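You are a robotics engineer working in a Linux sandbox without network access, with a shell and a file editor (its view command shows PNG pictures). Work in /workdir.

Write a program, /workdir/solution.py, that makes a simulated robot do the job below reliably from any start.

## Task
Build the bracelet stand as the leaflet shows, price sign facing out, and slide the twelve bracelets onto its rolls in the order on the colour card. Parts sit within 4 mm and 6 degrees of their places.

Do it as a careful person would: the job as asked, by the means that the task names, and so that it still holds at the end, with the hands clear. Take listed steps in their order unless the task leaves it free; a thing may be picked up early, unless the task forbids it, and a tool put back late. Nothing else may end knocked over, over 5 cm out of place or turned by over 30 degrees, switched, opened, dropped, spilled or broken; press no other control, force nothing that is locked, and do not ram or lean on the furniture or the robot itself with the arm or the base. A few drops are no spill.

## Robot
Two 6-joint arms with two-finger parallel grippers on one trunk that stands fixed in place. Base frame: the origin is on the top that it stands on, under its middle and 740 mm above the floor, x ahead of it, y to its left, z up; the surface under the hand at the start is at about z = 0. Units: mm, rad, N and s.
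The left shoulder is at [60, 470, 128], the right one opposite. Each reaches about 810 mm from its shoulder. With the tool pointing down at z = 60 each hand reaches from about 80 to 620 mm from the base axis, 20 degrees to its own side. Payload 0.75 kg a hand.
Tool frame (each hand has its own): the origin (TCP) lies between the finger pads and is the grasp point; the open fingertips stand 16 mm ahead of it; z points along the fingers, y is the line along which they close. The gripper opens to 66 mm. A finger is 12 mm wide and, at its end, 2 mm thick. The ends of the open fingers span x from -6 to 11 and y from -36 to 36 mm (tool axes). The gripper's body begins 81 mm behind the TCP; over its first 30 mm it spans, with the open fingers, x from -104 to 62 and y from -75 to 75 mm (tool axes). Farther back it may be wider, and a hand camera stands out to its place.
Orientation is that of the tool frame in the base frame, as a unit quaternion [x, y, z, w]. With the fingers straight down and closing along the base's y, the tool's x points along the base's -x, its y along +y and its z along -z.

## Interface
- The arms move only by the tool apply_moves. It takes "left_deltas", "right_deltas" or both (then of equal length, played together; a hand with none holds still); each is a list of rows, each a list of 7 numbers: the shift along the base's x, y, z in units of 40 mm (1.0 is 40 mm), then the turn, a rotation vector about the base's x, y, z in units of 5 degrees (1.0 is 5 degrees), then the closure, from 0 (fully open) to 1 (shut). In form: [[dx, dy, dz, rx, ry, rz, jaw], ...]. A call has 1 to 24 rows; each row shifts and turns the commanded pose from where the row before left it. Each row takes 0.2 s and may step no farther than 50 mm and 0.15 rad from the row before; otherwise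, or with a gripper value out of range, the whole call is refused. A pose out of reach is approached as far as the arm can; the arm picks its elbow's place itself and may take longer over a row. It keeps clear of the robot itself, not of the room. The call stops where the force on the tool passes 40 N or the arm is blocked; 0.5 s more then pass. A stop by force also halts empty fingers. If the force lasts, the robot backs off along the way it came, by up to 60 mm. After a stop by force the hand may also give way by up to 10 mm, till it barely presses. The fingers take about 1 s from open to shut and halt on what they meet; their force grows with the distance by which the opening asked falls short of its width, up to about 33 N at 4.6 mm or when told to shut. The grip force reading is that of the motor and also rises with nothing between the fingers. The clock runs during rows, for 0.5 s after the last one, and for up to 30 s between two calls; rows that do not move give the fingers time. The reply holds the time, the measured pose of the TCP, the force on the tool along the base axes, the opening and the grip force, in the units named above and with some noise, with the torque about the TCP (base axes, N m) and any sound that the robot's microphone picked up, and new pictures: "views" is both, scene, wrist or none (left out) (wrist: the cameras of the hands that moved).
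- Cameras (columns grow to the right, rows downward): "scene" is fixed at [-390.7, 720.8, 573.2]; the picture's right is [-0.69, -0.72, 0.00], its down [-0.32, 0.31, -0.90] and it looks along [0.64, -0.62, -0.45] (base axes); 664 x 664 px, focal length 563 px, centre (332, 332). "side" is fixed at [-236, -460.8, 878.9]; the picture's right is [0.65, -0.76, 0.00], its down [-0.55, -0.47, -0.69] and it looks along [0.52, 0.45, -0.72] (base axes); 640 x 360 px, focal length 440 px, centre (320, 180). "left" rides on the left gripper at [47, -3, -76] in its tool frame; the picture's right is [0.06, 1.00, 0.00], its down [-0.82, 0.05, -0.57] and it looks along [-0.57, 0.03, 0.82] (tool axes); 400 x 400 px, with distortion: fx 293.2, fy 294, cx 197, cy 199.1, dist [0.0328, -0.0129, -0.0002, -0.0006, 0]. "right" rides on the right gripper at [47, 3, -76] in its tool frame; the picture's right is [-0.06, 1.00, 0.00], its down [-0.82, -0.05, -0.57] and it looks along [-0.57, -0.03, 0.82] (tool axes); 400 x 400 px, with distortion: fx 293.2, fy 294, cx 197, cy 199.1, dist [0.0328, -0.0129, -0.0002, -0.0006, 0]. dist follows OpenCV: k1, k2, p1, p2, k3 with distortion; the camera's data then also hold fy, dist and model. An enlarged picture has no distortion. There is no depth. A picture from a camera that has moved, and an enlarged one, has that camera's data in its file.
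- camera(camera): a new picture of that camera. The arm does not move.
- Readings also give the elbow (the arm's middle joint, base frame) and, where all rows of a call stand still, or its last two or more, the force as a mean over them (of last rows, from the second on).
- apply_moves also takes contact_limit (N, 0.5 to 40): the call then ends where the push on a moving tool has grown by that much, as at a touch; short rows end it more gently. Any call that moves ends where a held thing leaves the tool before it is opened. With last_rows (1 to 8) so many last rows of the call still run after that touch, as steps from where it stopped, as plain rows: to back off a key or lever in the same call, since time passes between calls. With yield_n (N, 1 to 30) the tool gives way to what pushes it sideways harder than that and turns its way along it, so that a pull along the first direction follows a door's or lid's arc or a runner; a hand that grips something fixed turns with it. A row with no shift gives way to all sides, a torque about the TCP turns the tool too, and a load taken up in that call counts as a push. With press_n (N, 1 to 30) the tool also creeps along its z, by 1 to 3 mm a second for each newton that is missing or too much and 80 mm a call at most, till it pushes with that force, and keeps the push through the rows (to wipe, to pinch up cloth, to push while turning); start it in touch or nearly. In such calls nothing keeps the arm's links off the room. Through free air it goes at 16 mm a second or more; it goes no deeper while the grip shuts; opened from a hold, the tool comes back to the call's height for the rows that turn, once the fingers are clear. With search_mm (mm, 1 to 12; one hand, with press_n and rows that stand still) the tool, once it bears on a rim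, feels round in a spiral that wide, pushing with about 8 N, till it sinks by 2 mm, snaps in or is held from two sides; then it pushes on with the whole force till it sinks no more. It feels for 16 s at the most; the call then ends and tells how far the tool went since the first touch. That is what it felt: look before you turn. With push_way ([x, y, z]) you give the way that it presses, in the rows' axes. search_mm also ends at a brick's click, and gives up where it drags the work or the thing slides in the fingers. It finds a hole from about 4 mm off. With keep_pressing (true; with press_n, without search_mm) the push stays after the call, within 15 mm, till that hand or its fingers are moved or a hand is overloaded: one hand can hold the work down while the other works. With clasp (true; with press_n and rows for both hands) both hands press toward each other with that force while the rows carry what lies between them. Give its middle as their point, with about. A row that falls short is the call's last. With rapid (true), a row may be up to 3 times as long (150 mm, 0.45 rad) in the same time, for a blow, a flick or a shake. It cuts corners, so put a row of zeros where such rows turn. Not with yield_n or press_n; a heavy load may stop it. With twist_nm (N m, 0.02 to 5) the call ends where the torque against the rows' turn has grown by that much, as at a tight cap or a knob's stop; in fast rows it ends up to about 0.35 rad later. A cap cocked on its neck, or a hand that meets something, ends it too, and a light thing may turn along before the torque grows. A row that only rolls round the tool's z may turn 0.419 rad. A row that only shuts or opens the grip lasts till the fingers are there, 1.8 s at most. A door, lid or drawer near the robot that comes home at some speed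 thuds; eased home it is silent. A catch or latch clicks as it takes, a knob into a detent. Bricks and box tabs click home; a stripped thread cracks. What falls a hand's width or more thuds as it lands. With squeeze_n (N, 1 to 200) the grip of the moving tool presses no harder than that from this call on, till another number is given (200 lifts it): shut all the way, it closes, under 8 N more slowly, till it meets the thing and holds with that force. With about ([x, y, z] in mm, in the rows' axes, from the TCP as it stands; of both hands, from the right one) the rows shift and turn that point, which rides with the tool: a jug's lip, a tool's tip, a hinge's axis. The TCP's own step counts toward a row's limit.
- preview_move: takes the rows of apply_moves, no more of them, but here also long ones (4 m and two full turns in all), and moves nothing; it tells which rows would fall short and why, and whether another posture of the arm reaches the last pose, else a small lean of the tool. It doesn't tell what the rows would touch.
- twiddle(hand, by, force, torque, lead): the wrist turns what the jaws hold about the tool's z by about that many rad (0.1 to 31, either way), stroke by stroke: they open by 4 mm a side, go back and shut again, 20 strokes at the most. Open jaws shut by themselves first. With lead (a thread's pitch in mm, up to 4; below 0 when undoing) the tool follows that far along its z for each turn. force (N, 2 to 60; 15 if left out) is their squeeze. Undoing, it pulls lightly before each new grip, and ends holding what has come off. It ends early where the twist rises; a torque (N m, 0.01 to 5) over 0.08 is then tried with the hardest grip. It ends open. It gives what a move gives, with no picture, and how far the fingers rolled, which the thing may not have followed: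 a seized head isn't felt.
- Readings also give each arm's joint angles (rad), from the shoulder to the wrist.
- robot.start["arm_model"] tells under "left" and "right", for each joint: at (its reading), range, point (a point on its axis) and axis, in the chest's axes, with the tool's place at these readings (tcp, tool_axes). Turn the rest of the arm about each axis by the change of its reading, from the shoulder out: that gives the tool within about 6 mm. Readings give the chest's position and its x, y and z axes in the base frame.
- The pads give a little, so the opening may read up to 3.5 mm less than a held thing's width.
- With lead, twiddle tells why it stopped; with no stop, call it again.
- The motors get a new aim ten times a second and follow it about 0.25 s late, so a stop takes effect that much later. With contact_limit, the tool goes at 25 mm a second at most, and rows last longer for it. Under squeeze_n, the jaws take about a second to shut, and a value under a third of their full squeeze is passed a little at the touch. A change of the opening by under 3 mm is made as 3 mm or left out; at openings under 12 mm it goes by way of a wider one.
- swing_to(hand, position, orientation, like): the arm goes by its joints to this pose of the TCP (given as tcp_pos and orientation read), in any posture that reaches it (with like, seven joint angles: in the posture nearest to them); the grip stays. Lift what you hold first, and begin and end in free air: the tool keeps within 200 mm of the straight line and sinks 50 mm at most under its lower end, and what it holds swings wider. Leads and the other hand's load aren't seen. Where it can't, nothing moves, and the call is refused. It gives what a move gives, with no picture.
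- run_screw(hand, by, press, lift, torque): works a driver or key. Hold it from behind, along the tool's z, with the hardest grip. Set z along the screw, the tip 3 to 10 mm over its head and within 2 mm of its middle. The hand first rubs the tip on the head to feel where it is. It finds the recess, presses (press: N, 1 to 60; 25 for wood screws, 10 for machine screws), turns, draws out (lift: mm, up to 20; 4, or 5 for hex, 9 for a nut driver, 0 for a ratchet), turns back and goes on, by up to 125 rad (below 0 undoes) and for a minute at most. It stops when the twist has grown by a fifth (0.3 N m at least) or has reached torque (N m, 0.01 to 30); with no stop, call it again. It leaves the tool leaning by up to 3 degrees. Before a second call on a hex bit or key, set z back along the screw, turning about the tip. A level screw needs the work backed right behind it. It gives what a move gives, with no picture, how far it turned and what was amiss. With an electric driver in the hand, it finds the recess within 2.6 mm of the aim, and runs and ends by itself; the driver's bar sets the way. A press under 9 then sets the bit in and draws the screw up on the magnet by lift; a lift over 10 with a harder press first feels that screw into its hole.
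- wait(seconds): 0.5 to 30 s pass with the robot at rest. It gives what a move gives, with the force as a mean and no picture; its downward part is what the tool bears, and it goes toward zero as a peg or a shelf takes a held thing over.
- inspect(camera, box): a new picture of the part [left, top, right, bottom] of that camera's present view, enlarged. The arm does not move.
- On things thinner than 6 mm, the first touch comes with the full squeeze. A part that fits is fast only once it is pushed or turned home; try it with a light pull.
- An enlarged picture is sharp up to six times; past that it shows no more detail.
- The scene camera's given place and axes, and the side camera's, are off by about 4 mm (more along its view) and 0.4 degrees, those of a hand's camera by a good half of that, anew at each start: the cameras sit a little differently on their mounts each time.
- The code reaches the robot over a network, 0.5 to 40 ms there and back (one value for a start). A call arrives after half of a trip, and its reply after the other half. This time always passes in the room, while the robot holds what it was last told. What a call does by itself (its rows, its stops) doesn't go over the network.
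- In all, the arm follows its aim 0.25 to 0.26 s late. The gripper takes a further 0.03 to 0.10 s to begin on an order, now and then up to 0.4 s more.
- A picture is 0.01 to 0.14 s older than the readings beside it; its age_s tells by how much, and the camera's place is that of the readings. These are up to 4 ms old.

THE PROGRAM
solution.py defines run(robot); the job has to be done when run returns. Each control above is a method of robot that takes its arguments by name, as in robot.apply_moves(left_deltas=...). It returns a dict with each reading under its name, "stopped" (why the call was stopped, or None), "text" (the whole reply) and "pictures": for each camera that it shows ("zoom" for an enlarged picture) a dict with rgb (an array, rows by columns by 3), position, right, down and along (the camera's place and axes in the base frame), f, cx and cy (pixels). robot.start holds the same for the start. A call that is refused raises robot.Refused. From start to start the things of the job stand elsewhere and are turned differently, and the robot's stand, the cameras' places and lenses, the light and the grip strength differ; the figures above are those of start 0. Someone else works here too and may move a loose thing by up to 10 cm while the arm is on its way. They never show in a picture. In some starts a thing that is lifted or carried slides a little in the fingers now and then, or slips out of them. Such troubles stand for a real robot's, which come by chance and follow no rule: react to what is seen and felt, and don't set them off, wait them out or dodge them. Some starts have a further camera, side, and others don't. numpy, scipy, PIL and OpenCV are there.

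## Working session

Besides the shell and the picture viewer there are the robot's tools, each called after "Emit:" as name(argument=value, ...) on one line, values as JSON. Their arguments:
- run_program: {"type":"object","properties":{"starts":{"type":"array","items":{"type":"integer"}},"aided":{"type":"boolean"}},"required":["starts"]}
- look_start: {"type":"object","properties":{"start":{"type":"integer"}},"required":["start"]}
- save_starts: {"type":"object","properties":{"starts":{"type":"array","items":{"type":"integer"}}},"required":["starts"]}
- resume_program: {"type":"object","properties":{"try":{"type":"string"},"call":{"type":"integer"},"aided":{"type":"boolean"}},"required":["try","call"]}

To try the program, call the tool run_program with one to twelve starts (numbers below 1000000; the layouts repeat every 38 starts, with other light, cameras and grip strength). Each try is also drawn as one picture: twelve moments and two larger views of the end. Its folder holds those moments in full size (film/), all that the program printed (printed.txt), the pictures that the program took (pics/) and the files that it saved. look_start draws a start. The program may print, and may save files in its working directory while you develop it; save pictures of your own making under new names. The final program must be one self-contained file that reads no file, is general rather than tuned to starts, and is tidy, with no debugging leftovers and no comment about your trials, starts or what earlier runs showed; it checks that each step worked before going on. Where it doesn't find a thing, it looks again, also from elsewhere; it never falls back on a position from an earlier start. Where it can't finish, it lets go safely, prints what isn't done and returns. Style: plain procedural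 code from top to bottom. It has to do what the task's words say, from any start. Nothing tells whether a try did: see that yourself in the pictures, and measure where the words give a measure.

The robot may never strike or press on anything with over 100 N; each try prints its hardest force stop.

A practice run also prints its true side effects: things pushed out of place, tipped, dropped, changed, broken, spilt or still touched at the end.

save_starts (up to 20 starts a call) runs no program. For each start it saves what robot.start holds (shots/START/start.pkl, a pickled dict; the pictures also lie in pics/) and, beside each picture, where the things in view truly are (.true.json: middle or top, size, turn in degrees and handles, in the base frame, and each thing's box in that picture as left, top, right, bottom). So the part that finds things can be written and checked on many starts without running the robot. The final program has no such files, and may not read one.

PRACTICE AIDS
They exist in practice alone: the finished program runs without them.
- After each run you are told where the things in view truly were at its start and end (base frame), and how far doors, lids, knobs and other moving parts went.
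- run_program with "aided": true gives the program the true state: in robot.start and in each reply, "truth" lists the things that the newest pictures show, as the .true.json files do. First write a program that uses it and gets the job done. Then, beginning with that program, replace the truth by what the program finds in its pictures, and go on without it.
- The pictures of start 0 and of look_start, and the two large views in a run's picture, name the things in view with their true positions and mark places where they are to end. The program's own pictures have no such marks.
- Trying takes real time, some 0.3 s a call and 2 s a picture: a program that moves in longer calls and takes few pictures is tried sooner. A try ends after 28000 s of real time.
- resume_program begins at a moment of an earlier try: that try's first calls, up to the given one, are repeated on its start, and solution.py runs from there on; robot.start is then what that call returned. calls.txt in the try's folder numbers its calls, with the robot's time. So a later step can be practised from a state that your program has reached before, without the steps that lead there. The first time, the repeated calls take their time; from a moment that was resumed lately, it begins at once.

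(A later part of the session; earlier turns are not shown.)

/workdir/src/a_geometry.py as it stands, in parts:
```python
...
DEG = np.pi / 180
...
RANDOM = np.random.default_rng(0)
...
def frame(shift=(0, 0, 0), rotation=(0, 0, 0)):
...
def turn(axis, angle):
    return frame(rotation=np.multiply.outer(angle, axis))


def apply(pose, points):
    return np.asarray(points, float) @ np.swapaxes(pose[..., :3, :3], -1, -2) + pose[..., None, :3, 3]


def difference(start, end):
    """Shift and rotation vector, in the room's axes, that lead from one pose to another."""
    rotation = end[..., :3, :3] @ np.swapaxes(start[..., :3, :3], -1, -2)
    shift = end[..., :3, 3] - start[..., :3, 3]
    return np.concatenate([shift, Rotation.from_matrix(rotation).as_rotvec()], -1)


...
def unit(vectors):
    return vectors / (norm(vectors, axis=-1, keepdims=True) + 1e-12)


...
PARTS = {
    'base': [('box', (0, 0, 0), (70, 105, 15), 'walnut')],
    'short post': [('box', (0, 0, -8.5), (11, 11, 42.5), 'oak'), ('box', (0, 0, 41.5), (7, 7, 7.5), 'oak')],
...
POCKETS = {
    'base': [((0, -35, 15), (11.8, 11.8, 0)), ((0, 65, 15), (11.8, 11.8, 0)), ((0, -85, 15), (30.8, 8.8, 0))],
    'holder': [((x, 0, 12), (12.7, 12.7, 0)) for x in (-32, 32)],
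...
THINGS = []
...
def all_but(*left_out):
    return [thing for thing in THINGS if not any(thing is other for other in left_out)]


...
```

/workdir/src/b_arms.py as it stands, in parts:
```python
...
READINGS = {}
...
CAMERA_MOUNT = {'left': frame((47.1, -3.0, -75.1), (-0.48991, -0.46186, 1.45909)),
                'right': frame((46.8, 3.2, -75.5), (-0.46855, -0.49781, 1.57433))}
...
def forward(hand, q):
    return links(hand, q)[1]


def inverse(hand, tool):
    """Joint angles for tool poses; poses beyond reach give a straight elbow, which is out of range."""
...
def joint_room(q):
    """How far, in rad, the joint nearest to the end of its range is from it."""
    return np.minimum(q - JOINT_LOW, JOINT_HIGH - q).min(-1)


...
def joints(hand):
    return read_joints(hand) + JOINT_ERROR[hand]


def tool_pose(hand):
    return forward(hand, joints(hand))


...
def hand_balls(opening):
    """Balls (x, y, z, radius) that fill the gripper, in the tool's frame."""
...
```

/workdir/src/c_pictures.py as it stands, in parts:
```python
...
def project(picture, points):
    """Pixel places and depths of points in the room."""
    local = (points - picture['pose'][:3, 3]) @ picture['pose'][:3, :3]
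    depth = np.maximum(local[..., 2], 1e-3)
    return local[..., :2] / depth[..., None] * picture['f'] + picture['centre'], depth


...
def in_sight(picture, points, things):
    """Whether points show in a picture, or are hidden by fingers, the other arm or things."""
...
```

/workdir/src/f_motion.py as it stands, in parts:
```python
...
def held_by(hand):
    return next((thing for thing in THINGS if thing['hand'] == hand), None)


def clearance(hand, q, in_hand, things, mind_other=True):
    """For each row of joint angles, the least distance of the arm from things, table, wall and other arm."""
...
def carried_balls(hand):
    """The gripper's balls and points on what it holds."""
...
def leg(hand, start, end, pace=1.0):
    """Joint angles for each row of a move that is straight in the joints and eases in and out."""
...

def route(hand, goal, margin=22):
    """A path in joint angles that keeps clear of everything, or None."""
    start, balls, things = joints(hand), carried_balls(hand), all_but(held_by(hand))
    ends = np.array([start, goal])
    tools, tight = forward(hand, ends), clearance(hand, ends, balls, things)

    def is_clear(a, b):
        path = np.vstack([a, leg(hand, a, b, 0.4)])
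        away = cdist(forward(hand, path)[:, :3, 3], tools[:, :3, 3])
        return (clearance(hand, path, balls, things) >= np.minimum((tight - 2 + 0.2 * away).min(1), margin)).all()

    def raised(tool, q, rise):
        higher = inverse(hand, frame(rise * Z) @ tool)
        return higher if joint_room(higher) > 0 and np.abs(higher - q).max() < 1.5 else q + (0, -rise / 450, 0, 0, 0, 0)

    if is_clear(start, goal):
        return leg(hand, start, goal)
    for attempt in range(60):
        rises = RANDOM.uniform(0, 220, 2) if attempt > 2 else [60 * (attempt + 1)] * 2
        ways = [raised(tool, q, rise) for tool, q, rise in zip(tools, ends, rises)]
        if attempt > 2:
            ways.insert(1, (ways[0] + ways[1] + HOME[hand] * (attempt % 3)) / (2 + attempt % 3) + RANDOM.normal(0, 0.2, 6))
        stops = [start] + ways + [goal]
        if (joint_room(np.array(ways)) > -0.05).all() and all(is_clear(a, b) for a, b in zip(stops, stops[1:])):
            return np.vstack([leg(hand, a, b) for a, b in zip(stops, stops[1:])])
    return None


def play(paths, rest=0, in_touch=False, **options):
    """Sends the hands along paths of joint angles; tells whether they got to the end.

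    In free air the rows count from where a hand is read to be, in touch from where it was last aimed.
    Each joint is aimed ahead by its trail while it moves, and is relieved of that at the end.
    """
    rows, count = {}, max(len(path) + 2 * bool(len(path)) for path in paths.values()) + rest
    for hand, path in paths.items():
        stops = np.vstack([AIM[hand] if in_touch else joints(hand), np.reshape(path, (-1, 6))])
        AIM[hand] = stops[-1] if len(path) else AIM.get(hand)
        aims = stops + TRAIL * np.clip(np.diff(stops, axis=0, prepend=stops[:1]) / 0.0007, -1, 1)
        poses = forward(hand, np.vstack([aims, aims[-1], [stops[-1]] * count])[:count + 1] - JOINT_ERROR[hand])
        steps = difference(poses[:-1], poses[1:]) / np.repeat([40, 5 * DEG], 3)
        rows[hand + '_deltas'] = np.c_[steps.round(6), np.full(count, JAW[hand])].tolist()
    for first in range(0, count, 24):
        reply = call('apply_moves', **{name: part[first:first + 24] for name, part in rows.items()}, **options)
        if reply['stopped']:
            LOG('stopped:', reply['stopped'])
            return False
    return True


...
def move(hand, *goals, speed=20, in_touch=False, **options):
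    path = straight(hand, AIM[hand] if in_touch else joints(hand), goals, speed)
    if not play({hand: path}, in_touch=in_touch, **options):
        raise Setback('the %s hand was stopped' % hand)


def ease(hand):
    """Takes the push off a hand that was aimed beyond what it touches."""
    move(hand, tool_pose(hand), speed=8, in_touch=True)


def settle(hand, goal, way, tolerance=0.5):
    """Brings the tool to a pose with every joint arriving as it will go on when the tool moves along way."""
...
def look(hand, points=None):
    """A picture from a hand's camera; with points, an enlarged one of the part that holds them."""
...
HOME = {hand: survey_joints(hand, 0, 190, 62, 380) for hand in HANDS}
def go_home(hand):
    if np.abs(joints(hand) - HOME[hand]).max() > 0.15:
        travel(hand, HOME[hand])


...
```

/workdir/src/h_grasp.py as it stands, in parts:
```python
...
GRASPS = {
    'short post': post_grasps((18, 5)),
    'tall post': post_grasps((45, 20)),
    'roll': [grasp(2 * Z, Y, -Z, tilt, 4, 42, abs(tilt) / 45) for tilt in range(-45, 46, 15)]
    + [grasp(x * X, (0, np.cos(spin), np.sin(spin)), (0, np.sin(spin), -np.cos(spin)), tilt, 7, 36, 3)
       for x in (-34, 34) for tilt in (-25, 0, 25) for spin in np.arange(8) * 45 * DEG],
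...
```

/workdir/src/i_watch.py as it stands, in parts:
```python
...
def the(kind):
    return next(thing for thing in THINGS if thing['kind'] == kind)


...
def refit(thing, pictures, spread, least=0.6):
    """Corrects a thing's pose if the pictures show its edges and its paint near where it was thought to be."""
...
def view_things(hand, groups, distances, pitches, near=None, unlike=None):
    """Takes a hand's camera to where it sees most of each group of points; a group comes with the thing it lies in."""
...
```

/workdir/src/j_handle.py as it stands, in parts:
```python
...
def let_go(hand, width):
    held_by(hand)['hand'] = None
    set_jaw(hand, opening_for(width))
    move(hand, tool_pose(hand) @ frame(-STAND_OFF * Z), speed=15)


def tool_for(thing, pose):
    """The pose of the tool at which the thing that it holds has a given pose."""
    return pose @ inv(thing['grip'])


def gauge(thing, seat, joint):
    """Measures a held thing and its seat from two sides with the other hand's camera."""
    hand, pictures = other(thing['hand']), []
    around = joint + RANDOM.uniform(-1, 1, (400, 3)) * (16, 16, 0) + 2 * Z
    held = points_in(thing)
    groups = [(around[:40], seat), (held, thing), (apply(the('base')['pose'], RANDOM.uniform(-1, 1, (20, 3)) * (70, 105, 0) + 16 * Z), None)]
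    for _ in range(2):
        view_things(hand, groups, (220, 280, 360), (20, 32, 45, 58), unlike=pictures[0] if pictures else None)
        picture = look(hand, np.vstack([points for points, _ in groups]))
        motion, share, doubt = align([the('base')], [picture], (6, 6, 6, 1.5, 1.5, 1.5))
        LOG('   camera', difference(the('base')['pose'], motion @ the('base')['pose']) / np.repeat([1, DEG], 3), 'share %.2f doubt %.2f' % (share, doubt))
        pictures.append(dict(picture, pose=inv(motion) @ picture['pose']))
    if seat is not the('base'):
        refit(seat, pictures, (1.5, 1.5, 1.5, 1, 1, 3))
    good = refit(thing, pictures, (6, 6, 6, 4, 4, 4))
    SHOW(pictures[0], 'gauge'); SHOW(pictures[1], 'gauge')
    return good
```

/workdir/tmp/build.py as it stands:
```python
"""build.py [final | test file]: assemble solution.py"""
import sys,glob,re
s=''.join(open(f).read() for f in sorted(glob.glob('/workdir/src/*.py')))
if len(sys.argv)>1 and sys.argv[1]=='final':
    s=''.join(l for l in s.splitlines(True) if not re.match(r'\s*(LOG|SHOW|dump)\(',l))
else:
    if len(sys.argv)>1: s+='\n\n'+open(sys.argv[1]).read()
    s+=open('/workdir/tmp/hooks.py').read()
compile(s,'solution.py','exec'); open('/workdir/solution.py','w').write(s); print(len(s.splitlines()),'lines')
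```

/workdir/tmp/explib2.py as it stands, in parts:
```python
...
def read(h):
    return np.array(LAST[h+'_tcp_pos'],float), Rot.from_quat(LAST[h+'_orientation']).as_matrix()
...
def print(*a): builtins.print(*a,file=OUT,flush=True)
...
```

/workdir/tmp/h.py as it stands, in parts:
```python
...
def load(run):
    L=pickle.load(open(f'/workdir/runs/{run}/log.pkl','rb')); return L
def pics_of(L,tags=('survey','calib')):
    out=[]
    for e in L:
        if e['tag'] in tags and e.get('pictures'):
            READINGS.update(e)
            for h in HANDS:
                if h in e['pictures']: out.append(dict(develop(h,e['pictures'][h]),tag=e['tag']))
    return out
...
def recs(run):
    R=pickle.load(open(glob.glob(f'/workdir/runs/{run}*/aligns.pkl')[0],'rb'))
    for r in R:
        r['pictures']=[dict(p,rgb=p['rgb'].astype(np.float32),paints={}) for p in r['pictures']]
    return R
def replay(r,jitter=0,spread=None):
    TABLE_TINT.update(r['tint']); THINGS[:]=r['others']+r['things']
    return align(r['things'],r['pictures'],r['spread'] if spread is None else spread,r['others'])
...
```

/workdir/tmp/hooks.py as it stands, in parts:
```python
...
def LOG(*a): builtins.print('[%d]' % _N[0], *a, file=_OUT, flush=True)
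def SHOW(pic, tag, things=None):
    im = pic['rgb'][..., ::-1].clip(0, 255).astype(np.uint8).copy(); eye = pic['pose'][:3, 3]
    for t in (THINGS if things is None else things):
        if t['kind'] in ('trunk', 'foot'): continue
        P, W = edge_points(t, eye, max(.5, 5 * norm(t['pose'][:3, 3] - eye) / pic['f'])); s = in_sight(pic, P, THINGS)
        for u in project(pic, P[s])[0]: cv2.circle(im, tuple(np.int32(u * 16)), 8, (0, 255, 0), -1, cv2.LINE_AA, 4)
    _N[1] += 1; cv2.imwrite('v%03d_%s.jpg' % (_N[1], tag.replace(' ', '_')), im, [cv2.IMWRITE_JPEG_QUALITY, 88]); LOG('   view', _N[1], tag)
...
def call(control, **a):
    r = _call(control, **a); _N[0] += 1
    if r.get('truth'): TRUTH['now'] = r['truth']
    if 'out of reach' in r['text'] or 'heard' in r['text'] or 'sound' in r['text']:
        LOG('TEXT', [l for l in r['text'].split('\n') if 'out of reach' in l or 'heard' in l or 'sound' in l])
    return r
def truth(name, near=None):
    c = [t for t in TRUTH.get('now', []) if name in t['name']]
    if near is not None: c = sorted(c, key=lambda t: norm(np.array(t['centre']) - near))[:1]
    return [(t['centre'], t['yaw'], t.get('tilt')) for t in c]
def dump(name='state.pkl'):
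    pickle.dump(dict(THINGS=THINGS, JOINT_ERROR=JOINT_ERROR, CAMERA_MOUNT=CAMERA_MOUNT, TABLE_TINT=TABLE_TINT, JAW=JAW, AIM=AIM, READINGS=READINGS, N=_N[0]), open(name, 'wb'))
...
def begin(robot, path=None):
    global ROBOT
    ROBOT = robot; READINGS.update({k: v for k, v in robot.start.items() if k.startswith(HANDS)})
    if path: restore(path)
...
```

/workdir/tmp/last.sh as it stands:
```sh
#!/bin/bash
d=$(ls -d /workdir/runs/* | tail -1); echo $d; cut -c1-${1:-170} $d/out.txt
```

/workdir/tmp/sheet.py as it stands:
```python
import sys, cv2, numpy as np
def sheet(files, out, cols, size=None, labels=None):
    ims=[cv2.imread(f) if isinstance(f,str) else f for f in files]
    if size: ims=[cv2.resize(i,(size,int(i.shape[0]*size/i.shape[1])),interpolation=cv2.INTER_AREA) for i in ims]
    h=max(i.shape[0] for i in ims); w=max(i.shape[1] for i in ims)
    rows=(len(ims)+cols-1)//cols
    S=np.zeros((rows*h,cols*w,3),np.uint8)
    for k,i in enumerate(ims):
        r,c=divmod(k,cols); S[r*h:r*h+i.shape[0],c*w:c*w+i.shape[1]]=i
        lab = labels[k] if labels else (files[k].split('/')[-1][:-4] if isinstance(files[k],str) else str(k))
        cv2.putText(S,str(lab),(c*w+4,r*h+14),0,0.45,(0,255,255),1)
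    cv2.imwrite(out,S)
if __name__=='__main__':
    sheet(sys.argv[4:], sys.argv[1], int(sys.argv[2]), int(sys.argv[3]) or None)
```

View /workdir/tmp/a.png

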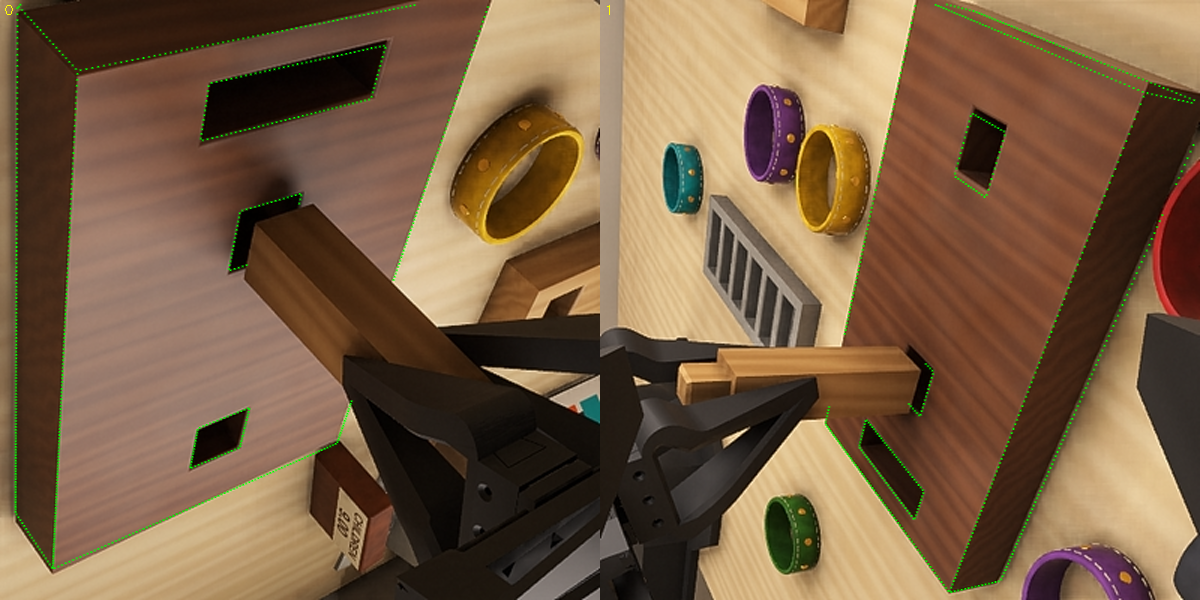

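```bash
cd /workdir; cat > tmp/r3.py <<'E'
from h import *
R=recs('015')+recs('013')[:2]
names='hx hy hz zb h1x h1y h1a h1b h2x h2y h2a h2b sx sy sa sb fscale bevel'.split()
p0=np.array([70,105,15,0, 0,-35,11.8,11.8, 0,65,11.8,11.8, 0,-85,30.8,8.8, 0,0.])
def edges(p):
    E=[]; hx,hy,hz,zb=p[:4]
    def rect(c,a,b,z,tag):
        C=[(c[0]-a,c[1]-b,z),(c[0]+a,c[1]-b,z),(c[0]+a,c[1]+b,z),(c[0]-a,c[1]+b,z)]
        for k in range(4): E.append((np.array(C[k]),np.array(C[(k+1)%4]),tag+str(k)))
    rect((0,0),hx,hy,15,'top'); rect((0,0),hx,hy,-15+zb,'bot')
    for k,(s,t) in enumerate(((-1,-1),(1,-1),(1,1),(-1,1))): E.append((np.array((s*hx,t*hy,-15)),np.array((s*hx,t*hy,15)),'ver%d'%k))
    for k in range(3): rect(p[4+4*k:6+4*k],p[6+4*k],p[7+4*k],15,'pk%d_'%k)
    return E
E0=edges(p0); cnt=[max(6,int(norm(b-a)/5)) for a,b,_ in E0]
def pts(p):
    P=[];W=[]
    for (a,b,_),n in zip(edges(p),cnt):
        t=np.linspace(0,1,n+2)[1:-1,None]; P.append(a+t*(b-a)); W.append(np.tile(unit(b-a),(n,1)))
    return np.vstack(P),np.vstack(W)
tags=np.repeat([e[2] for e in E0],cnt)
cams=[]
for r in R:
    m=replay(r)[0]; B=r['things'][0]['pose']; cams.append(inv(m@B)@r['pictures'][0]['pose'])
x=np.r_[p0,np.zeros(6*len(R))]
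def proj(x,i,P):
    pic=R[i]['pictures'][0]
    return project(dict(pic,pose=frame(x[18+6*i:21+6*i],x[21+6*i:24+6*i]*DEG)@cams[i],f=pic['f']*(1+x[16]/100)),P)[0]
for reach in (7,5,3,2,2):
    P,W=pts(x[:18]); obs=[]
    for i,r in enumerate(R):
        pic=r['pictures'][0]; B=r['things'][0]['pose']
        pc=dict(pic,pose=B@cams[i]); P0,_=pts(p0); seen=in_sight(pc,apply(B,P0),r['things']+r['others'])
        u=proj(x,i,P); al=unit(proj(x,i,P+.1*W)-u); n=al[:,::-1]*(-1,1); off=np.arange(-40,41)*.25
        g=(u[:,None]+off[:,None]*n[:,None]).astype(np.float32)
        st=sum(cv2.remap(pic['rgb'],g+np.float32(k*al[:,None]),None,cv2.INTER_LINEAR) for k in (-2,-1,0,1,2))/5
        c=norm(gaussian_filter1d(st,3,axis=1,order=1),axis=2)*4/np.sqrt(st.mean(2).clip(20)/128)
        pk=c*(c>=np.roll(c,1,1))*(c>np.roll(c,-1,1))*np.exp(-.5*(off/reach)**2); k=pk.argmax(1); ok=seen&(pk.max(1)>6)
        obs.append((ok,u+off[k][:,None]*n,n))
    def res(x,split=False):
        P,_=pts(x[:18]); o=[(((proj(x,i,P)-t)*n).sum(1))[ok] for i,(ok,t,n) in enumerate(obs)]
        if split: return o
        pr=(x[:18]-p0)/3; pr[0]*=1000
        return np.r_[np.concatenate(o),pr]
    x=least_squares(res,x,loss='cauchy',f_scale=.6,max_nfev=12).x
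    print(reach,np.median(abs(res(x))).round(3),dict(zip(names,x[:18].round(2).tolist())))
o=res(x,True)
for t in dict.fromkeys(tags):
    print(t,' '.join('%5.1f'%np.median(o[i][tags[obs[i][0]]==t]) if (tags[obs[i][0]]==t).sum()>2 else '    .' for i in range(len(R))))
print(x[18:].reshape(-1,6)[[1,8,11,14]])
E
time python3 tmp/r3.py
```

```text
7 0.179 {'hx': 70.0, 'hy': 105.31, 'hz': 15.0, 'zb': 2.09, 'h1x': 0.21, 'h1y': -35.41, 'h1a': 11.45, 'h1b': 11.62, 'h2x': 0.42, 'h2y': 65.21, 'h2a': 11.11, 'h2b': 11.41, 'sx': 0.53, 'sy': -85.35, 'sa': 30.2, 'sb': 8.63, 'fscale': 0.2, 'bevel': -0.0}
5 0.125 {'hx': 70.0, 'hy': 105.09, 'hz': 15.0, 'zb': 2.53, 'h1x': 0.38, 'h1y': -35.39, 'h1a': 11.38, 'h1b': 11.62, 'h2x': 0.46, 'h2y': 65.08, 'h2a': 11.09, 'h2b': 11.41, 'sx': 0.5, 'sy': -85.26, 'sa': 30.33, 'sb': 8.59, 'fscale': 0.06, 'bevel': -0.0}
3 0.062 {'hx': 70.0, 'hy': 105.04, 'hz': 15.0, 'zb': 2.54, 'h1x': 0.4, 'h1y': -35.33, 'h1a': 11.36, 'h1b': 11.64, 'h2x': 0.46, 'h2y': 65.03, 'h2a': 11.09, 'h2b': 11.4, 'sx': 0.51, 'sy': -85.3, 'sa': 30.33, 'sb': 8.52, 'fscale': 0.11, 'bevel': -0.0}
2 0.07 {'hx': 70.0, 'hy': 104.99, 'hz': 15.0, 'zb': 2.57, 'h1x': 0.39, 'h1y': -35.29, 'h1a': 11.37, 'h1b': 11.61, 'h2x': 0.48, 'h2y': 64.98, 'h2a': 11.08, 'h2b': 11.4, 'sx': 0.5, 'sy': -85.33, 'sa': 30.33, 'sb': 8.43, 'fscale': 0.19, 'bevel': 0.0}
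2 0.05 {'hx': 70.0, 'hy': 104.98, 'hz': 15.0, 'zb': 2.57, 'h1x': 0.41, 'h1y': -35.3, 'h1a': 11.36, 'h1b': 11.6, 'h2x': 0.47, 'h2y': 64.99, 'h2a': 11.09, 'h2b': 11.4, 'sx': 0.52, 'sy': -85.36, 'sa': 30.32, 'sb': 8.43, 'fscale': 0.17, 'bevel': -0.0}
top0  -0.3   0.4  -0.5  -0.2   0.3  -0.2  -0.3  -0.2   0.3  -0.3   0.2  -0.0  -0.3   0.2   0.2  -0.1
top1   0.0  -0.0   0.0   0.0  -0.0  -0.0  -0.2   0.0  -0.0   0.0  -0.0   0.0   0.0   0.0  -0.0   0.0
top2   0.0  -0.0  -0.0   0.0  -0.0  -0.5  -0.0  -0.2   0.0   0.0   0.0  -0.0   0.0   0.0  -0.0     .
top3  -0.0   0.0  -0.0  -0.0   0.0   0.0   0.0   0.0  -0.0   0.0  -0.0  -0.0  -0.0   0.0   0.0   0.0
bot0     .  -0.2     .     .     .     .     .     .     .     .     .     .     .     .  -0.3     .
bot1   0.0   0.0  -0.0   0.0     .   0.0   0.2  -0.0   0.0  -0.0   0.0   0.0   0.0  -0.0  -0.0  -0.2
bot2     .     .     .     .     .   0.3     .     .     .     .     .  -0.0     .     .     .     .
bot3     .     .     .     .     .     .     .     .     .     .     .     .     .     .     .     .
ver0     .     .     .     .     .     .     .     .     .     .     .     .     .     .     .     .
ver1  -0.1     .   0.0  -0.0  -0.5  -0.0   0.0     .  -0.3     .  -0.4   0.0  -0.3  -0.5     .     .
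ver2     .     .     .     .   0.2     .     .     .   0.5     .   0.3   0.2     .   0.3     .     .
ver3     .     .     .     .     .   0.3     .     .     .     .     .  -1.3     .     .     .     .
pk0_0     .  -0.0     .     .  -0.0     .   1.5     .   0.0     .  -0.1     .     .  -0.1  -0.1  -1.3
pk0_1  -0.3  -0.0   0.0  -0.3  -0.0   0.2   0.2  -0.0  -0.0  -0.1  -0.3   0.3  -0.2  -0.0   0.2   0.3
pk0_2   1.9     .  -0.3   1.9     .   0.2     .  -0.0     .  -0.0     .   0.2   1.9     .     .   0.0
pk0_3     .     .     .     .     .     .     .     .     .     .     .     .     .     .   0.5     .
pk1_0  -0.2   0.2  -0.2  -0.2   0.3  -0.2   0.1  -0.3   0.2  -0.4   0.2   0.2  -0.1   0.2   0.5   0.2
pk1_1  -0.1  -0.0  -0.3  -0.1  -0.0   0.2   0.5   0.0  -0.0  -0.1  -0.0   0.4  -0.1   0.0   0.2   0.2
pk1_2  -0.9   0.0   0.2  -0.9  -0.3   0.5  -0.5   0.3  -0.4     .  -0.3   0.3  -1.0  -0.5   0.5   0.3
pk1_3  -0.3   0.3  -0.5  -0.3   0.3  -0.2   0.5  -0.2   0.3     .   0.0   0.3  -0.2   0.0   0.8   1.0
pk2_0   0.3  -0.2   0.5   0.3  -0.5   0.6   0.1   0.6  -0.4   0.3  -0.3   0.8   0.3  -0.3  -0.5   1.2
pk2_1  -0.0  -0.0   0.0  -0.0  -0.0   0.1   0.0  -0.0   0.0   0.0  -0.0   0.3   0.0  -0.0   0.0   0.3
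pk2_2  -0.3   0.4  -0.3  -0.3   0.6  -0.1  -0.0  -0.1   0.4  -0.3   0.2  -0.0  -0.3   0.2  -2.2  -0.1
pk2_3   0.0   0.0     .   0.0   0.0  -0.0   0.4  -0.3  -0.0  -0.5  -0.3   0.2   0.2  -0.3   0.7   0.4
[[-2.08  2.5  -2.16  0.44  0.9  -0.08]
 [-3.64  4.34 -3.64  0.75  1.33 -0.49]
 [-2.19 -2.6  -1.73  0.19  0.4  -0.17]
 [-3.28  3.75 -2.27  0.43  0.8  -0.04]]
real	0m7.451s
user	0m13.281s
sys	0m0.304s
```

```bash
cd /workdir; python3 - <<'E'
s=open('src/a_geometry.py').read()
s=s.replace("'base': [('box', (0, 0, 0), (70, 105, 15), 'walnut')]","'base': [('box', (0, 0, 1.25), (70, 105, 13.75), 'walnut')]")
s=s.replace("(11.8, 11.8, 0)","(11.5, 11.5, 0)").replace("(30.8, 8.8, 0)","(30.5, 8.5, 0)")
open('src/a_geometry.py','w').write(s)
s=open('src/j_handle.py').read()
s=s.replace("(20, 32, 45, 58)","(28, 38, 50)")
s+='''

def cocked(place, half, corner, share, inward, height):
    """The pose of a peg that leans, by a share, so that one corner of its foot leads; the corner is
    a height above its place and moved inward from it."""
    lean = np.arctan(1.75 / half[:2]) * corner * share
    tip = np.r_[corner, -1] * half
    return place @ frame(tip + np.r_[-inward * corner, height], (-lean[1], lean[0], 0)) @ frame(-tip)
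'''
open('src/j_handle.py','w').write(s)
E
cat > tmp/e4.py <<'E'
def run(robot):
    begin(robot, '/workdir/runs/012_start13/s2.pkl')
    base, post, hand = the('base'), the('short post'), 'left'
    place = base['pose'] @ frame((0, -35, 42)) @ turn(Z, -90 * DEG)
    half = np.array([11, 11, 51.])
    def rel(): return difference(place, post['pose']) / np.repeat([1, DEG], 3)
    def tr():
        call('camera', camera='right'); return truth('short'), truth('base')
    def at(*a): return tool_for(post, cocked(place, half, corner, *a))
    def err(*a): return difference(cocked(place, half, corner, *a), post['pose']) / np.repeat([1, DEG], 3)
    for k, (corner, bias) in enumerate((((1, 1), (0, 0)), ((-1, 1), (1.5, 1.5)), ((-1, -1), (1.5, -1.5)), ((1, -1), (0, 0)))):
        corner = np.array(corner)
        place = frame((*bias, 0)) @ base['pose'] @ frame((0, -35, 42)) @ turn(Z, -90 * DEG)
        move(hand, at(1, 2.5, 42), speed=8)
        assert gauge(post, base, apply(base['pose'], [(0, -35, 15)])[0])
        LOG('model', post['pose'][:3, 3] - base['pose'][:3, 3] + (395, 100, 15), truth('short'))
        move(hand, at(1, 2.5, 31), speed=6)
        settle(hand, at(1, 2.5, 27), -Z, 1.5)
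        move(hand, at(1, 2.5, 21.5), speed=2.5); LOG(' P1', err(1, 2.5, 21.5), READINGS['left_ft_force'])
        move(hand, at(1, -1.5, 21), speed=2); LOG(' P2', err(1, -1.5, 21), READINGS['left_ft_force'])
        move(hand, at(.3, -.8, 17), at(0, 0, 14), speed=3, in_touch=True); LOG(' P4', err(0, 0, 14), READINGS['left_ft_force'])
        for h in (7, 0, -3):
            move(hand, at(0, 0, h), speed=3); LOG(' h', h, rel(), READINGS['left_ft_force'])
        LOG(tr())
        if k < 3:
            move(hand, at(0, 0, 20), speed=5); move(hand, at(0, 0, 40), speed=5)
    ease(hand); let_go(hand, 22); go_home(hand); LOG(tr())
    refit(post, [look('right')], (3, 3, 3, 2, 2, 4))
    dump('s3.pkl')
    h = 'right'
    for c, pitch in (((0, 65, 15), 88), ((0, 65, 15), 45), ((25, -85, 15), 70), ((70, 0, -13), 25)):
        p = apply(base['pose'], [c]) + RANDOM.uniform(-1, 1, (30, 3)) * (12, 12, 0) + 2 * Z
        view_things(h, [(p, None)], (170, 200), (pitch,)); SHOW(look(h, p), 'close', [])
E
python3 tmp/build.py tmp/e4.py
```

```text
1236 lines
```

Emit:
resume_program(try="012_start13", call=109, aided=true)

```text
start 13: the program ran to its end; ended at 304 s after 59 calls; force stops 0; side effects: stand post short is still touched; picture: runs/016_start13/film.png
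truly, at the start (base frame, mm): weighted stand base middle [395.0, 100.0, 15.0], turned -90.0 degrees; short oak post middle [490.0, 318.0, 57.0], turned -90.0 degrees; velvet roll middle [395.0, -150.0, 21.0], turned -90.0 degrees; studded bracelet middle [305.0, 530.0, 10.0], turned -124.0 degrees; studded bracelet middle [531.0, 469.0, 10.0], turned 72.0 degrees; studded bracelet middle [398.0, 253.0, 10.0], turned 109.0 degrees; studded bracelet middle [470.0, -13.0, 10.0], turned 94.0 degrees; studded bracelet middle [366.0, -321.0, 10.0], turned 137.0 degrees; studded bracelet middle [326.0, -25.0, 10.0], turned -150.0 degrees; tall oak post middle [490.0, 382.0, 95.0], turned -90.0 degrees; velvet roll middle [469.0, -202.0, 21.0], turned -80.0 degrees; studded bracelet middle [574.0, 276.0, 10.0], turned 102.0 degrees; studded bracelet middle [395.0, 344.0, 10.0], turned 59.0 degrees; studded bracelet middle [163.0, 216.0, 10.0], turned -73.0 degrees; studded bracelet middle [190.0, -288.0, 10.0], turned 56.0 degrees; studded bracelet middle [182.0, -88.0, 10.0], turned 179.0 degrees
truly, at the end (base frame, mm): weighted stand base middle [394.0, 101.0, 15.0], turned -91.0 degrees; short oak post middle [349.0, 101.0, 105.0], turned -178.0 degrees; velvet roll middle [395.0, -150.0, 21.0], turned -90.0 degrees; studded bracelet middle [305.0, 530.0, 10.0], turned -124.0 degrees; studded bracelet middle [531.0, 469.0, 10.0], turned 72.0 degrees; studded bracelet middle [398.0, 253.0, 10.0], turned 109.0 degrees; studded bracelet middle [470.0, -13.0, 10.0], turned 94.0 degrees; studded bracelet middle [366.0, -321.0, 10.0], turned 137.0 degrees; studded bracelet middle [326.0, -25.0, 10.0], turned -150.0 degrees; tall oak post middle [490.0, 382.0, 95.0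], turned -90.0 degrees; velvet roll middle [469.0, -202.0, 21.0], turned -80.0 degrees; studded bracelet middle [574.0, 276.0, 10.0], turned 102.0 degrees; studded bracelet middle [395.0, 344.0, 10.0], turned 59.0 degrees; studded bracelet middle [163.0, 216.0, 10.0], turned -73.0 degrees; studded bracelet middle [190.0, -288.0, 10.0], turned 56.0 degrees; studded bracelet middle [182.0, -88.0, 10.0], turned 179.0 degrees
e "solution.py", line 1165, in run
    assert gauge(post, base, apply(base['pose'], [(0, -35, 15)])[0])
           ~~~~~^^^^^^^^^^^^^^^^^^^^^^^^^^^^^^^^^^^^^^^^^^^^^^^^^^^^
  File "solution.py", line 1131, in gauge
    view_things(hand, groups, (220, 280, 360), (28, 38, 50), unlike=pictures[0] if pictures else None)
    ~~~~~~~~~~~^^^^^^^^^^^^^^^^^^^^^^^^^^^^^^^^^^^^^^^^^^^^^^^^^^^^^^^^^^^^^^^^^^^^^^^^^^^^^^^^^^^^^^^
  File "solution.py", line 1083, in view_things
    raise Setback('the %s hand finds no place to look from' % hand)
<run_path>.Setback: the right hand finds no place to look from
```

```bash
cd /workdir; tmp/last.sh 130 | grep -v " view"; python3 tmp/sheet.py tmp/a.png 4 0 $(ls -d runs/* | tail -1)/v*close.jpg
```

```text
/workdir/runs/016_start13
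[113]    camera [-2.06  1.66  1.32  0.34 -0.18  0.02] share 0.95 doubt 0.36
[116]    camera [ 1.45  0.55  0.6   0.17 -0.24 -0.07] share 0.94 doubt 0.43
[116]    refit short post None [-2.32 -2.53  0.48  1.16 -0.82 -0.47] share 0.92 paint 0.89 doubt 0.16
[116] model [352.72  91.44 100.91] [([353.0, 92.0, 99.0], 179.0, 13)]
[118]    settle [-0.  -0.3  0.3] [0.1 0.1 0.2]
[119]  P1 [ 0.29 -0.03  0.58  0.2  -0.22  0.02] [-1.0, 1.9, -0.3]
[120]  P2 [ 1.88  2.18 -0.3   0.08  0.2   0.11] [0.0, 6.1, -1.1]
[121]  P4 [ 0.07 -0.84 -3.06  0.2   0.3   0.19] [3.8, -5.7, -0.7]
[122]  h 7 [-0.41 -0.57  7.42 -0.06  0.18  0.06] [4.8, -5.7, -0.8]
[123]  h 0 [ 0.44 -0.81  5.49 -0.23 -0.44 -0.27] [1.1, -2.2, 5.9]
[124]  h -3 [ 0.99 -1.26  5.11 -0.73 -0.69 -0.28] [-2.1, 1.5, 13.4]
[125] ([([361.0, 100.0, 61.0], -179.0, 1)], [([395.0, 100.0, 15.0], -90.0, 0)])
[130]    camera [ 1.46 -1.6   0.46 -0.11 -0.1  -0.22] share 1.00 doubt 0.32
[133]    camera [-3.24  0.49  0.51 -0.06 -0.16  0.21] share 0.96 doubt 0.27
[133]    refit short post None [ 0.86  0.24 -0.24 -0.49 -1.74 -0.35] share 0.88 paint 0.85 doubt 0.15
[133] model [368.87  94.59 106.06] [([369.0, 95.0, 105.0], -179.0, 10)]
[135]    settle [-0.3 -1.8  1.1] [-0.2  0.1 -0.3]
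[136]    settle [-1.   0.5 -1.4] [ 0.2  0.3 -0. ]
[137]    settle [1.1 1.2 0. ] [ 0.1 -0.1  0.4]
[138]    settle [-0.1 -0.1 -0.2] [ 0.2 -0.  -0.3]
[139]  P1 [ 0.71  0.07  1.    0.22  0.04 -0.15] [-1.7, 2.0, -0.5]
[140]  P2 [-3.1  -0.12 -1.93  0.34  0.36 -0.17] [-3.5, 2.5, 0.1]
[141]  P4 [-0.61 -1.61 -0.81 -0.22 -0.18 -0.33] [1.5, -4.4, -0.6]
[142]  h 7 [-0.76 -1.64  9.8  -0.53 -0.36 -0.23] [3.0, -4.9, 0.7]
[143]  h 0 [-0.47 -1.56  5.27 -0.45 -0.28 -0.12] [-1.0, -1.7, 7.0]
[144]  h -3 [ 0.41 -2.13  4.81 -0.56 -0.61 -0.34] [-1.4, -2.3, 15.8]
[145] ([([361.0, 100.0, 61.0], -179.0, 1)], [([395.0, 100.0, 15.0], -90.0, 0)])
[150]    camera [-3.68  2.44  0.87  0.07 -0.07 -0.27] share 0.98 doubt 0.23
[153]    camera [ 0.63  0.47  1.08 -0.03 -0.2  -0.89] share 0.87 doubt 0.32
[153]    refit short post None [ 0.44 -1.12 -0.78 -1.47 -1.68  1.18] share 0.92 paint 1.00 doubt 0.11
[153] model [368.04 103.34 102.65] [([367.0, 105.0, 102.0], -179.0, 13)]
[155]    settle [-1.6 -1.1  0.6] [-0.2  0.1 -0.4]
[156]    settle [-0.   1.3 -0.5] [0.1 0.1 0.4]
[157]    settle [1.  0.7 1. ] [-0.1 -0.3  0. ]
[158]    settle [-1.  -0.1 -0. ] [-0.1  0.  -0.4]
[159]  P1 [-1.4   0.84  0.19 -0.12  0.19  0.  ] [-0.1, 0.9, -1.5]
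[160]  P2 [-2.84 -1.6  -0.03  0.14  0.25 -0.5 ] [-1.0, -0.4, -0.8]
[161]  P4 [ 1.5   0.17  2.09  0.15 -0.07 -0.78] [1.4, -0.7, 1.8]
[162]  h 7 [ 1.01  0.24  9.92  0.15 -0.42 -1.05] [2.8, 0.1, 2.9]
[163]  h 0 [ 0.87  0.45  4.67 -0.02 -0.27 -0.96] [-3.6, 7.7, 5.7]
[164]  h -3 [ 1.11  0.31  4.29 -0.1  -0.4  -0.95] [-4.7, 10.7, 17.0]
[165] ([([361.0, 100.0, 61.0], 180.0, 4)], [([394.0, 101.0, 15.0], -91.0, 0)])
[168] Traceback (most recent call last):
  File "solution.py", line 1212, in run
    try: _run(robot)
         ~~~~^^^^^^^
  File "solution.py", line 1165, in run
    assert gauge(post, base, apply(base['pose'], [(0, -35, 15)])[0])
           ~~~~~^^^^^^^^^^^^^^^^^^^^^^^^^^^^^^^^^^^^^^^^^^^^^^^^^^^^
  File "solution.py", line 1131, in gauge
    ~~~~~~~~~~~^^^^^^^^^^^^^^^^^^^^^^^^^^^^^^^^^^^^^^^^^^^^^^^^^^^^^^^^^^^^^^^^^^^^^^^^^^^^^^^^^^^^^^^
    raise Setback('the %s hand finds no place to look from' % hand)
<run_path>.Setback: the right hand finds no place to look from

[168] real time 44 cpu 5[ WARN:0@0.007] global loadsave.cpp:275 findDecoder imread_('runs/016_start13/v*close.jpg'): can't open/read file: check file path/integrity
Traceback (most recent call last):
  File "/workdir/tmp/sheet.py", line 14, in <module>
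    sheet(sys.argv[4:], sys.argv[1], int(sys.argv[2]), int(sys.argv[3]) or None)
    ~~~~~^^^^^^^^^^^^^^^^^^^^^^^^^^^^^^^^^^^^^^^^^^^^^^^^^^^^^^^^^^^^^^^^^^^^^^^
  File "/workdir/tmp/sheet.py", line 5, in sheet
    h=max(i.shape[0] for i in ims); w=max(i.shape[1] for i in ims)
  File "/workdir/tmp/sheet.py", line 5, in <genexpr>
    h=max(i.shape[0] for i in ims); w=max(i.shape[1] for i in ims)
          ^^^^^^^
AttributeError: 'NoneType' object has no attribute 'shape'
```

```bash
cd /workdir; cat >> tmp/h.py <<'E'
def state(run,name='state.pkl'):
    S=pickle.load(open(glob.glob(f'/workdir/runs/{run}*/{name}')[0],'rb')); THINGS[:]=S['THINGS']
    for k,v in S.items():
        if k not in('THINGS','N'): globals()[k].update(v)
    return S
E
cat > tmp/r2.py <<'E'
from h import *
state('016')
q=joints('right'); print(q,tool_pose('right')[:3,3],tool_pose('left')[:3,3],joint_room(q))
print(clearance('right',q[None],hand_balls(66),THINGS),clearance('right',q[None],hand_balls(66),THINGS,False))
t=time.time(); print(route('right',HOME['right']) is not None,time.time()-t)
p=leg('right',q,HOME['right'],.4); t=time.time(); c=clearance('right',p,hand_balls(66),THINGS); print(len(p),time.time()-t,c[:20])
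E
python3 tmp/r2.py
```

```text
[ 1.42  0.25  1.68 -0.75  0.67  2.07] [223.43  37.69 154.53] [345.79 105.4  119.99] 0.45257564039936293
[1.06] [30.]
False 0.13465046882629395
69 0.004904031753540039 [ 3.33  6.8  11.28  9.3   4.52  0.91 -1.13 -1.27  0.62  3.82  7.49 12.54 18.05 24.83 30.   30.   30.   30.   30.   30.  ]
```

```bash
cd /workdir
python3 - <<'E'
s=open('src/f_motion.py').read()
a=s.index('def route('); b=s.index('def play(')
s=s[:a]+'''def route(hand, goal, margin=22):
    """A path in joint angles that keeps clear of everything, or None. Trees of free legs grow from both ends."""
    balls, things = carried_balls(hand), all_but(held_by(hand))
    ends = np.array([joints(hand), goal])
    tools, tight = forward(hand, ends), clearance(hand, ends, balls, things)

    def is_clear(a, b):
        path = np.vstack([a, leg(hand, a, b, 0.4)])
        away = cdist(forward(hand, path)[:, :3, 3], tools[:, :3, 3]) + 30 * cdist(path, ends)
        return (clearance(hand, path, balls, things) >= np.minimum((tight - 2 + 0.15 * away).min(1), margin)).all()

    trees = [[[end]] for end in ends]
    for attempt in range(500):
        own, far = trees[attempt % 2], trees[1 - attempt % 2]
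        branch = own[-1 if attempt < 10 else RANDOM.integers(len(own))]
        if attempt > 0:
            shift = 50 * Z if attempt < 10 else RANDOM.normal(30 * Z, 50)
            step = inverse(hand, frame(shift) @ forward(hand, branch[-1]))
            if attempt >= 10 and attempt % 3 or joint_room(step) < 0 or np.abs(step - branch[-1]).max() > 0.8:
                step = branch[-1] + RANDOM.uniform(0, 0.6) * (HOME[hand] - branch[-1]) + RANDOM.normal(0, 0.15, 6)
            if joint_room(step) < 0 or not is_clear(branch[-1], step):
                continue
            branch = branch + [step]
            own.append(branch)
        nearest = min(far, key=lambda twig: norm(twig[-1] - branch[-1]) - 0.1 * len(twig))
        if is_clear(branch[-1], nearest[-1]):
            stops, legs = (branch + nearest[::-1])[::-1 if attempt % 2 else 1], []
            while len(stops) > 1:
                k = next(k for k in range(len(stops) - 1, 0, -1) if k == 1 or is_clear(stops[0], stops[k]))
                legs.append(leg(hand, stops[0], stops[k]))
                stops = stops[k:]
            return np.vstack(legs)
    return None


'''+s[b:]
open('src/f_motion.py','w').write(s)
E
cat > tmp/r2.py <<'E'
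from h import *
state('016')
for k in range(3):
    t=time.time(); p=route('right',HOME['right']); print(None if p is None else len(p),time.time()-t)
for o in GRASPS['bracelet']:
    P=o['pose']@CAMERA_MOUNT['left']; print(round(o['dislike'],2), 'view angle to axis', np.degrees(np.arccos(abs(P[0,2]))).round(), end='; ')
E
python3 tmp/r2.py; python3 - <<'E'
import cv2,glob
print(sorted(glob.glob('/workdir/runs/016_start13/pics/*'))[-6:])
E
```

```text
32 0.15604257583618164
28 0.11227250099182129
25 0.12162971496582031
1.83 view angle to axis 55.0; 1.5 view angle to axis 70.0; 1.17 view angle to axis 85.0; 0.83 view angle to axis 80.0; 0.5 view angle to axis 65.0; 0.83 view angle to axis 50.0; 0.67 view angle to axis 35.0; 0.33 view angle to axis 20.0; 0.0 view angle to axis 5.0; 0.33 view angle to axis 10.0; 0.67 view angle to axis 25.0; 1.0 view angle to axis 40.0; 1.33 view angle to axis 55.0; ['/workdir/runs/016_start13/pics/184_zoom.json', '/workdir/runs/016_start13/pics/184_zoom.png', '/workdir/runs/016_start13/pics/188_zoom.json', '/workdir/runs/016_start13/pics/188_zoom.png', '/workdir/runs/016_start13/pics/201_right.json', '/workdir/runs/016_start13/pics/201_right.png']
```

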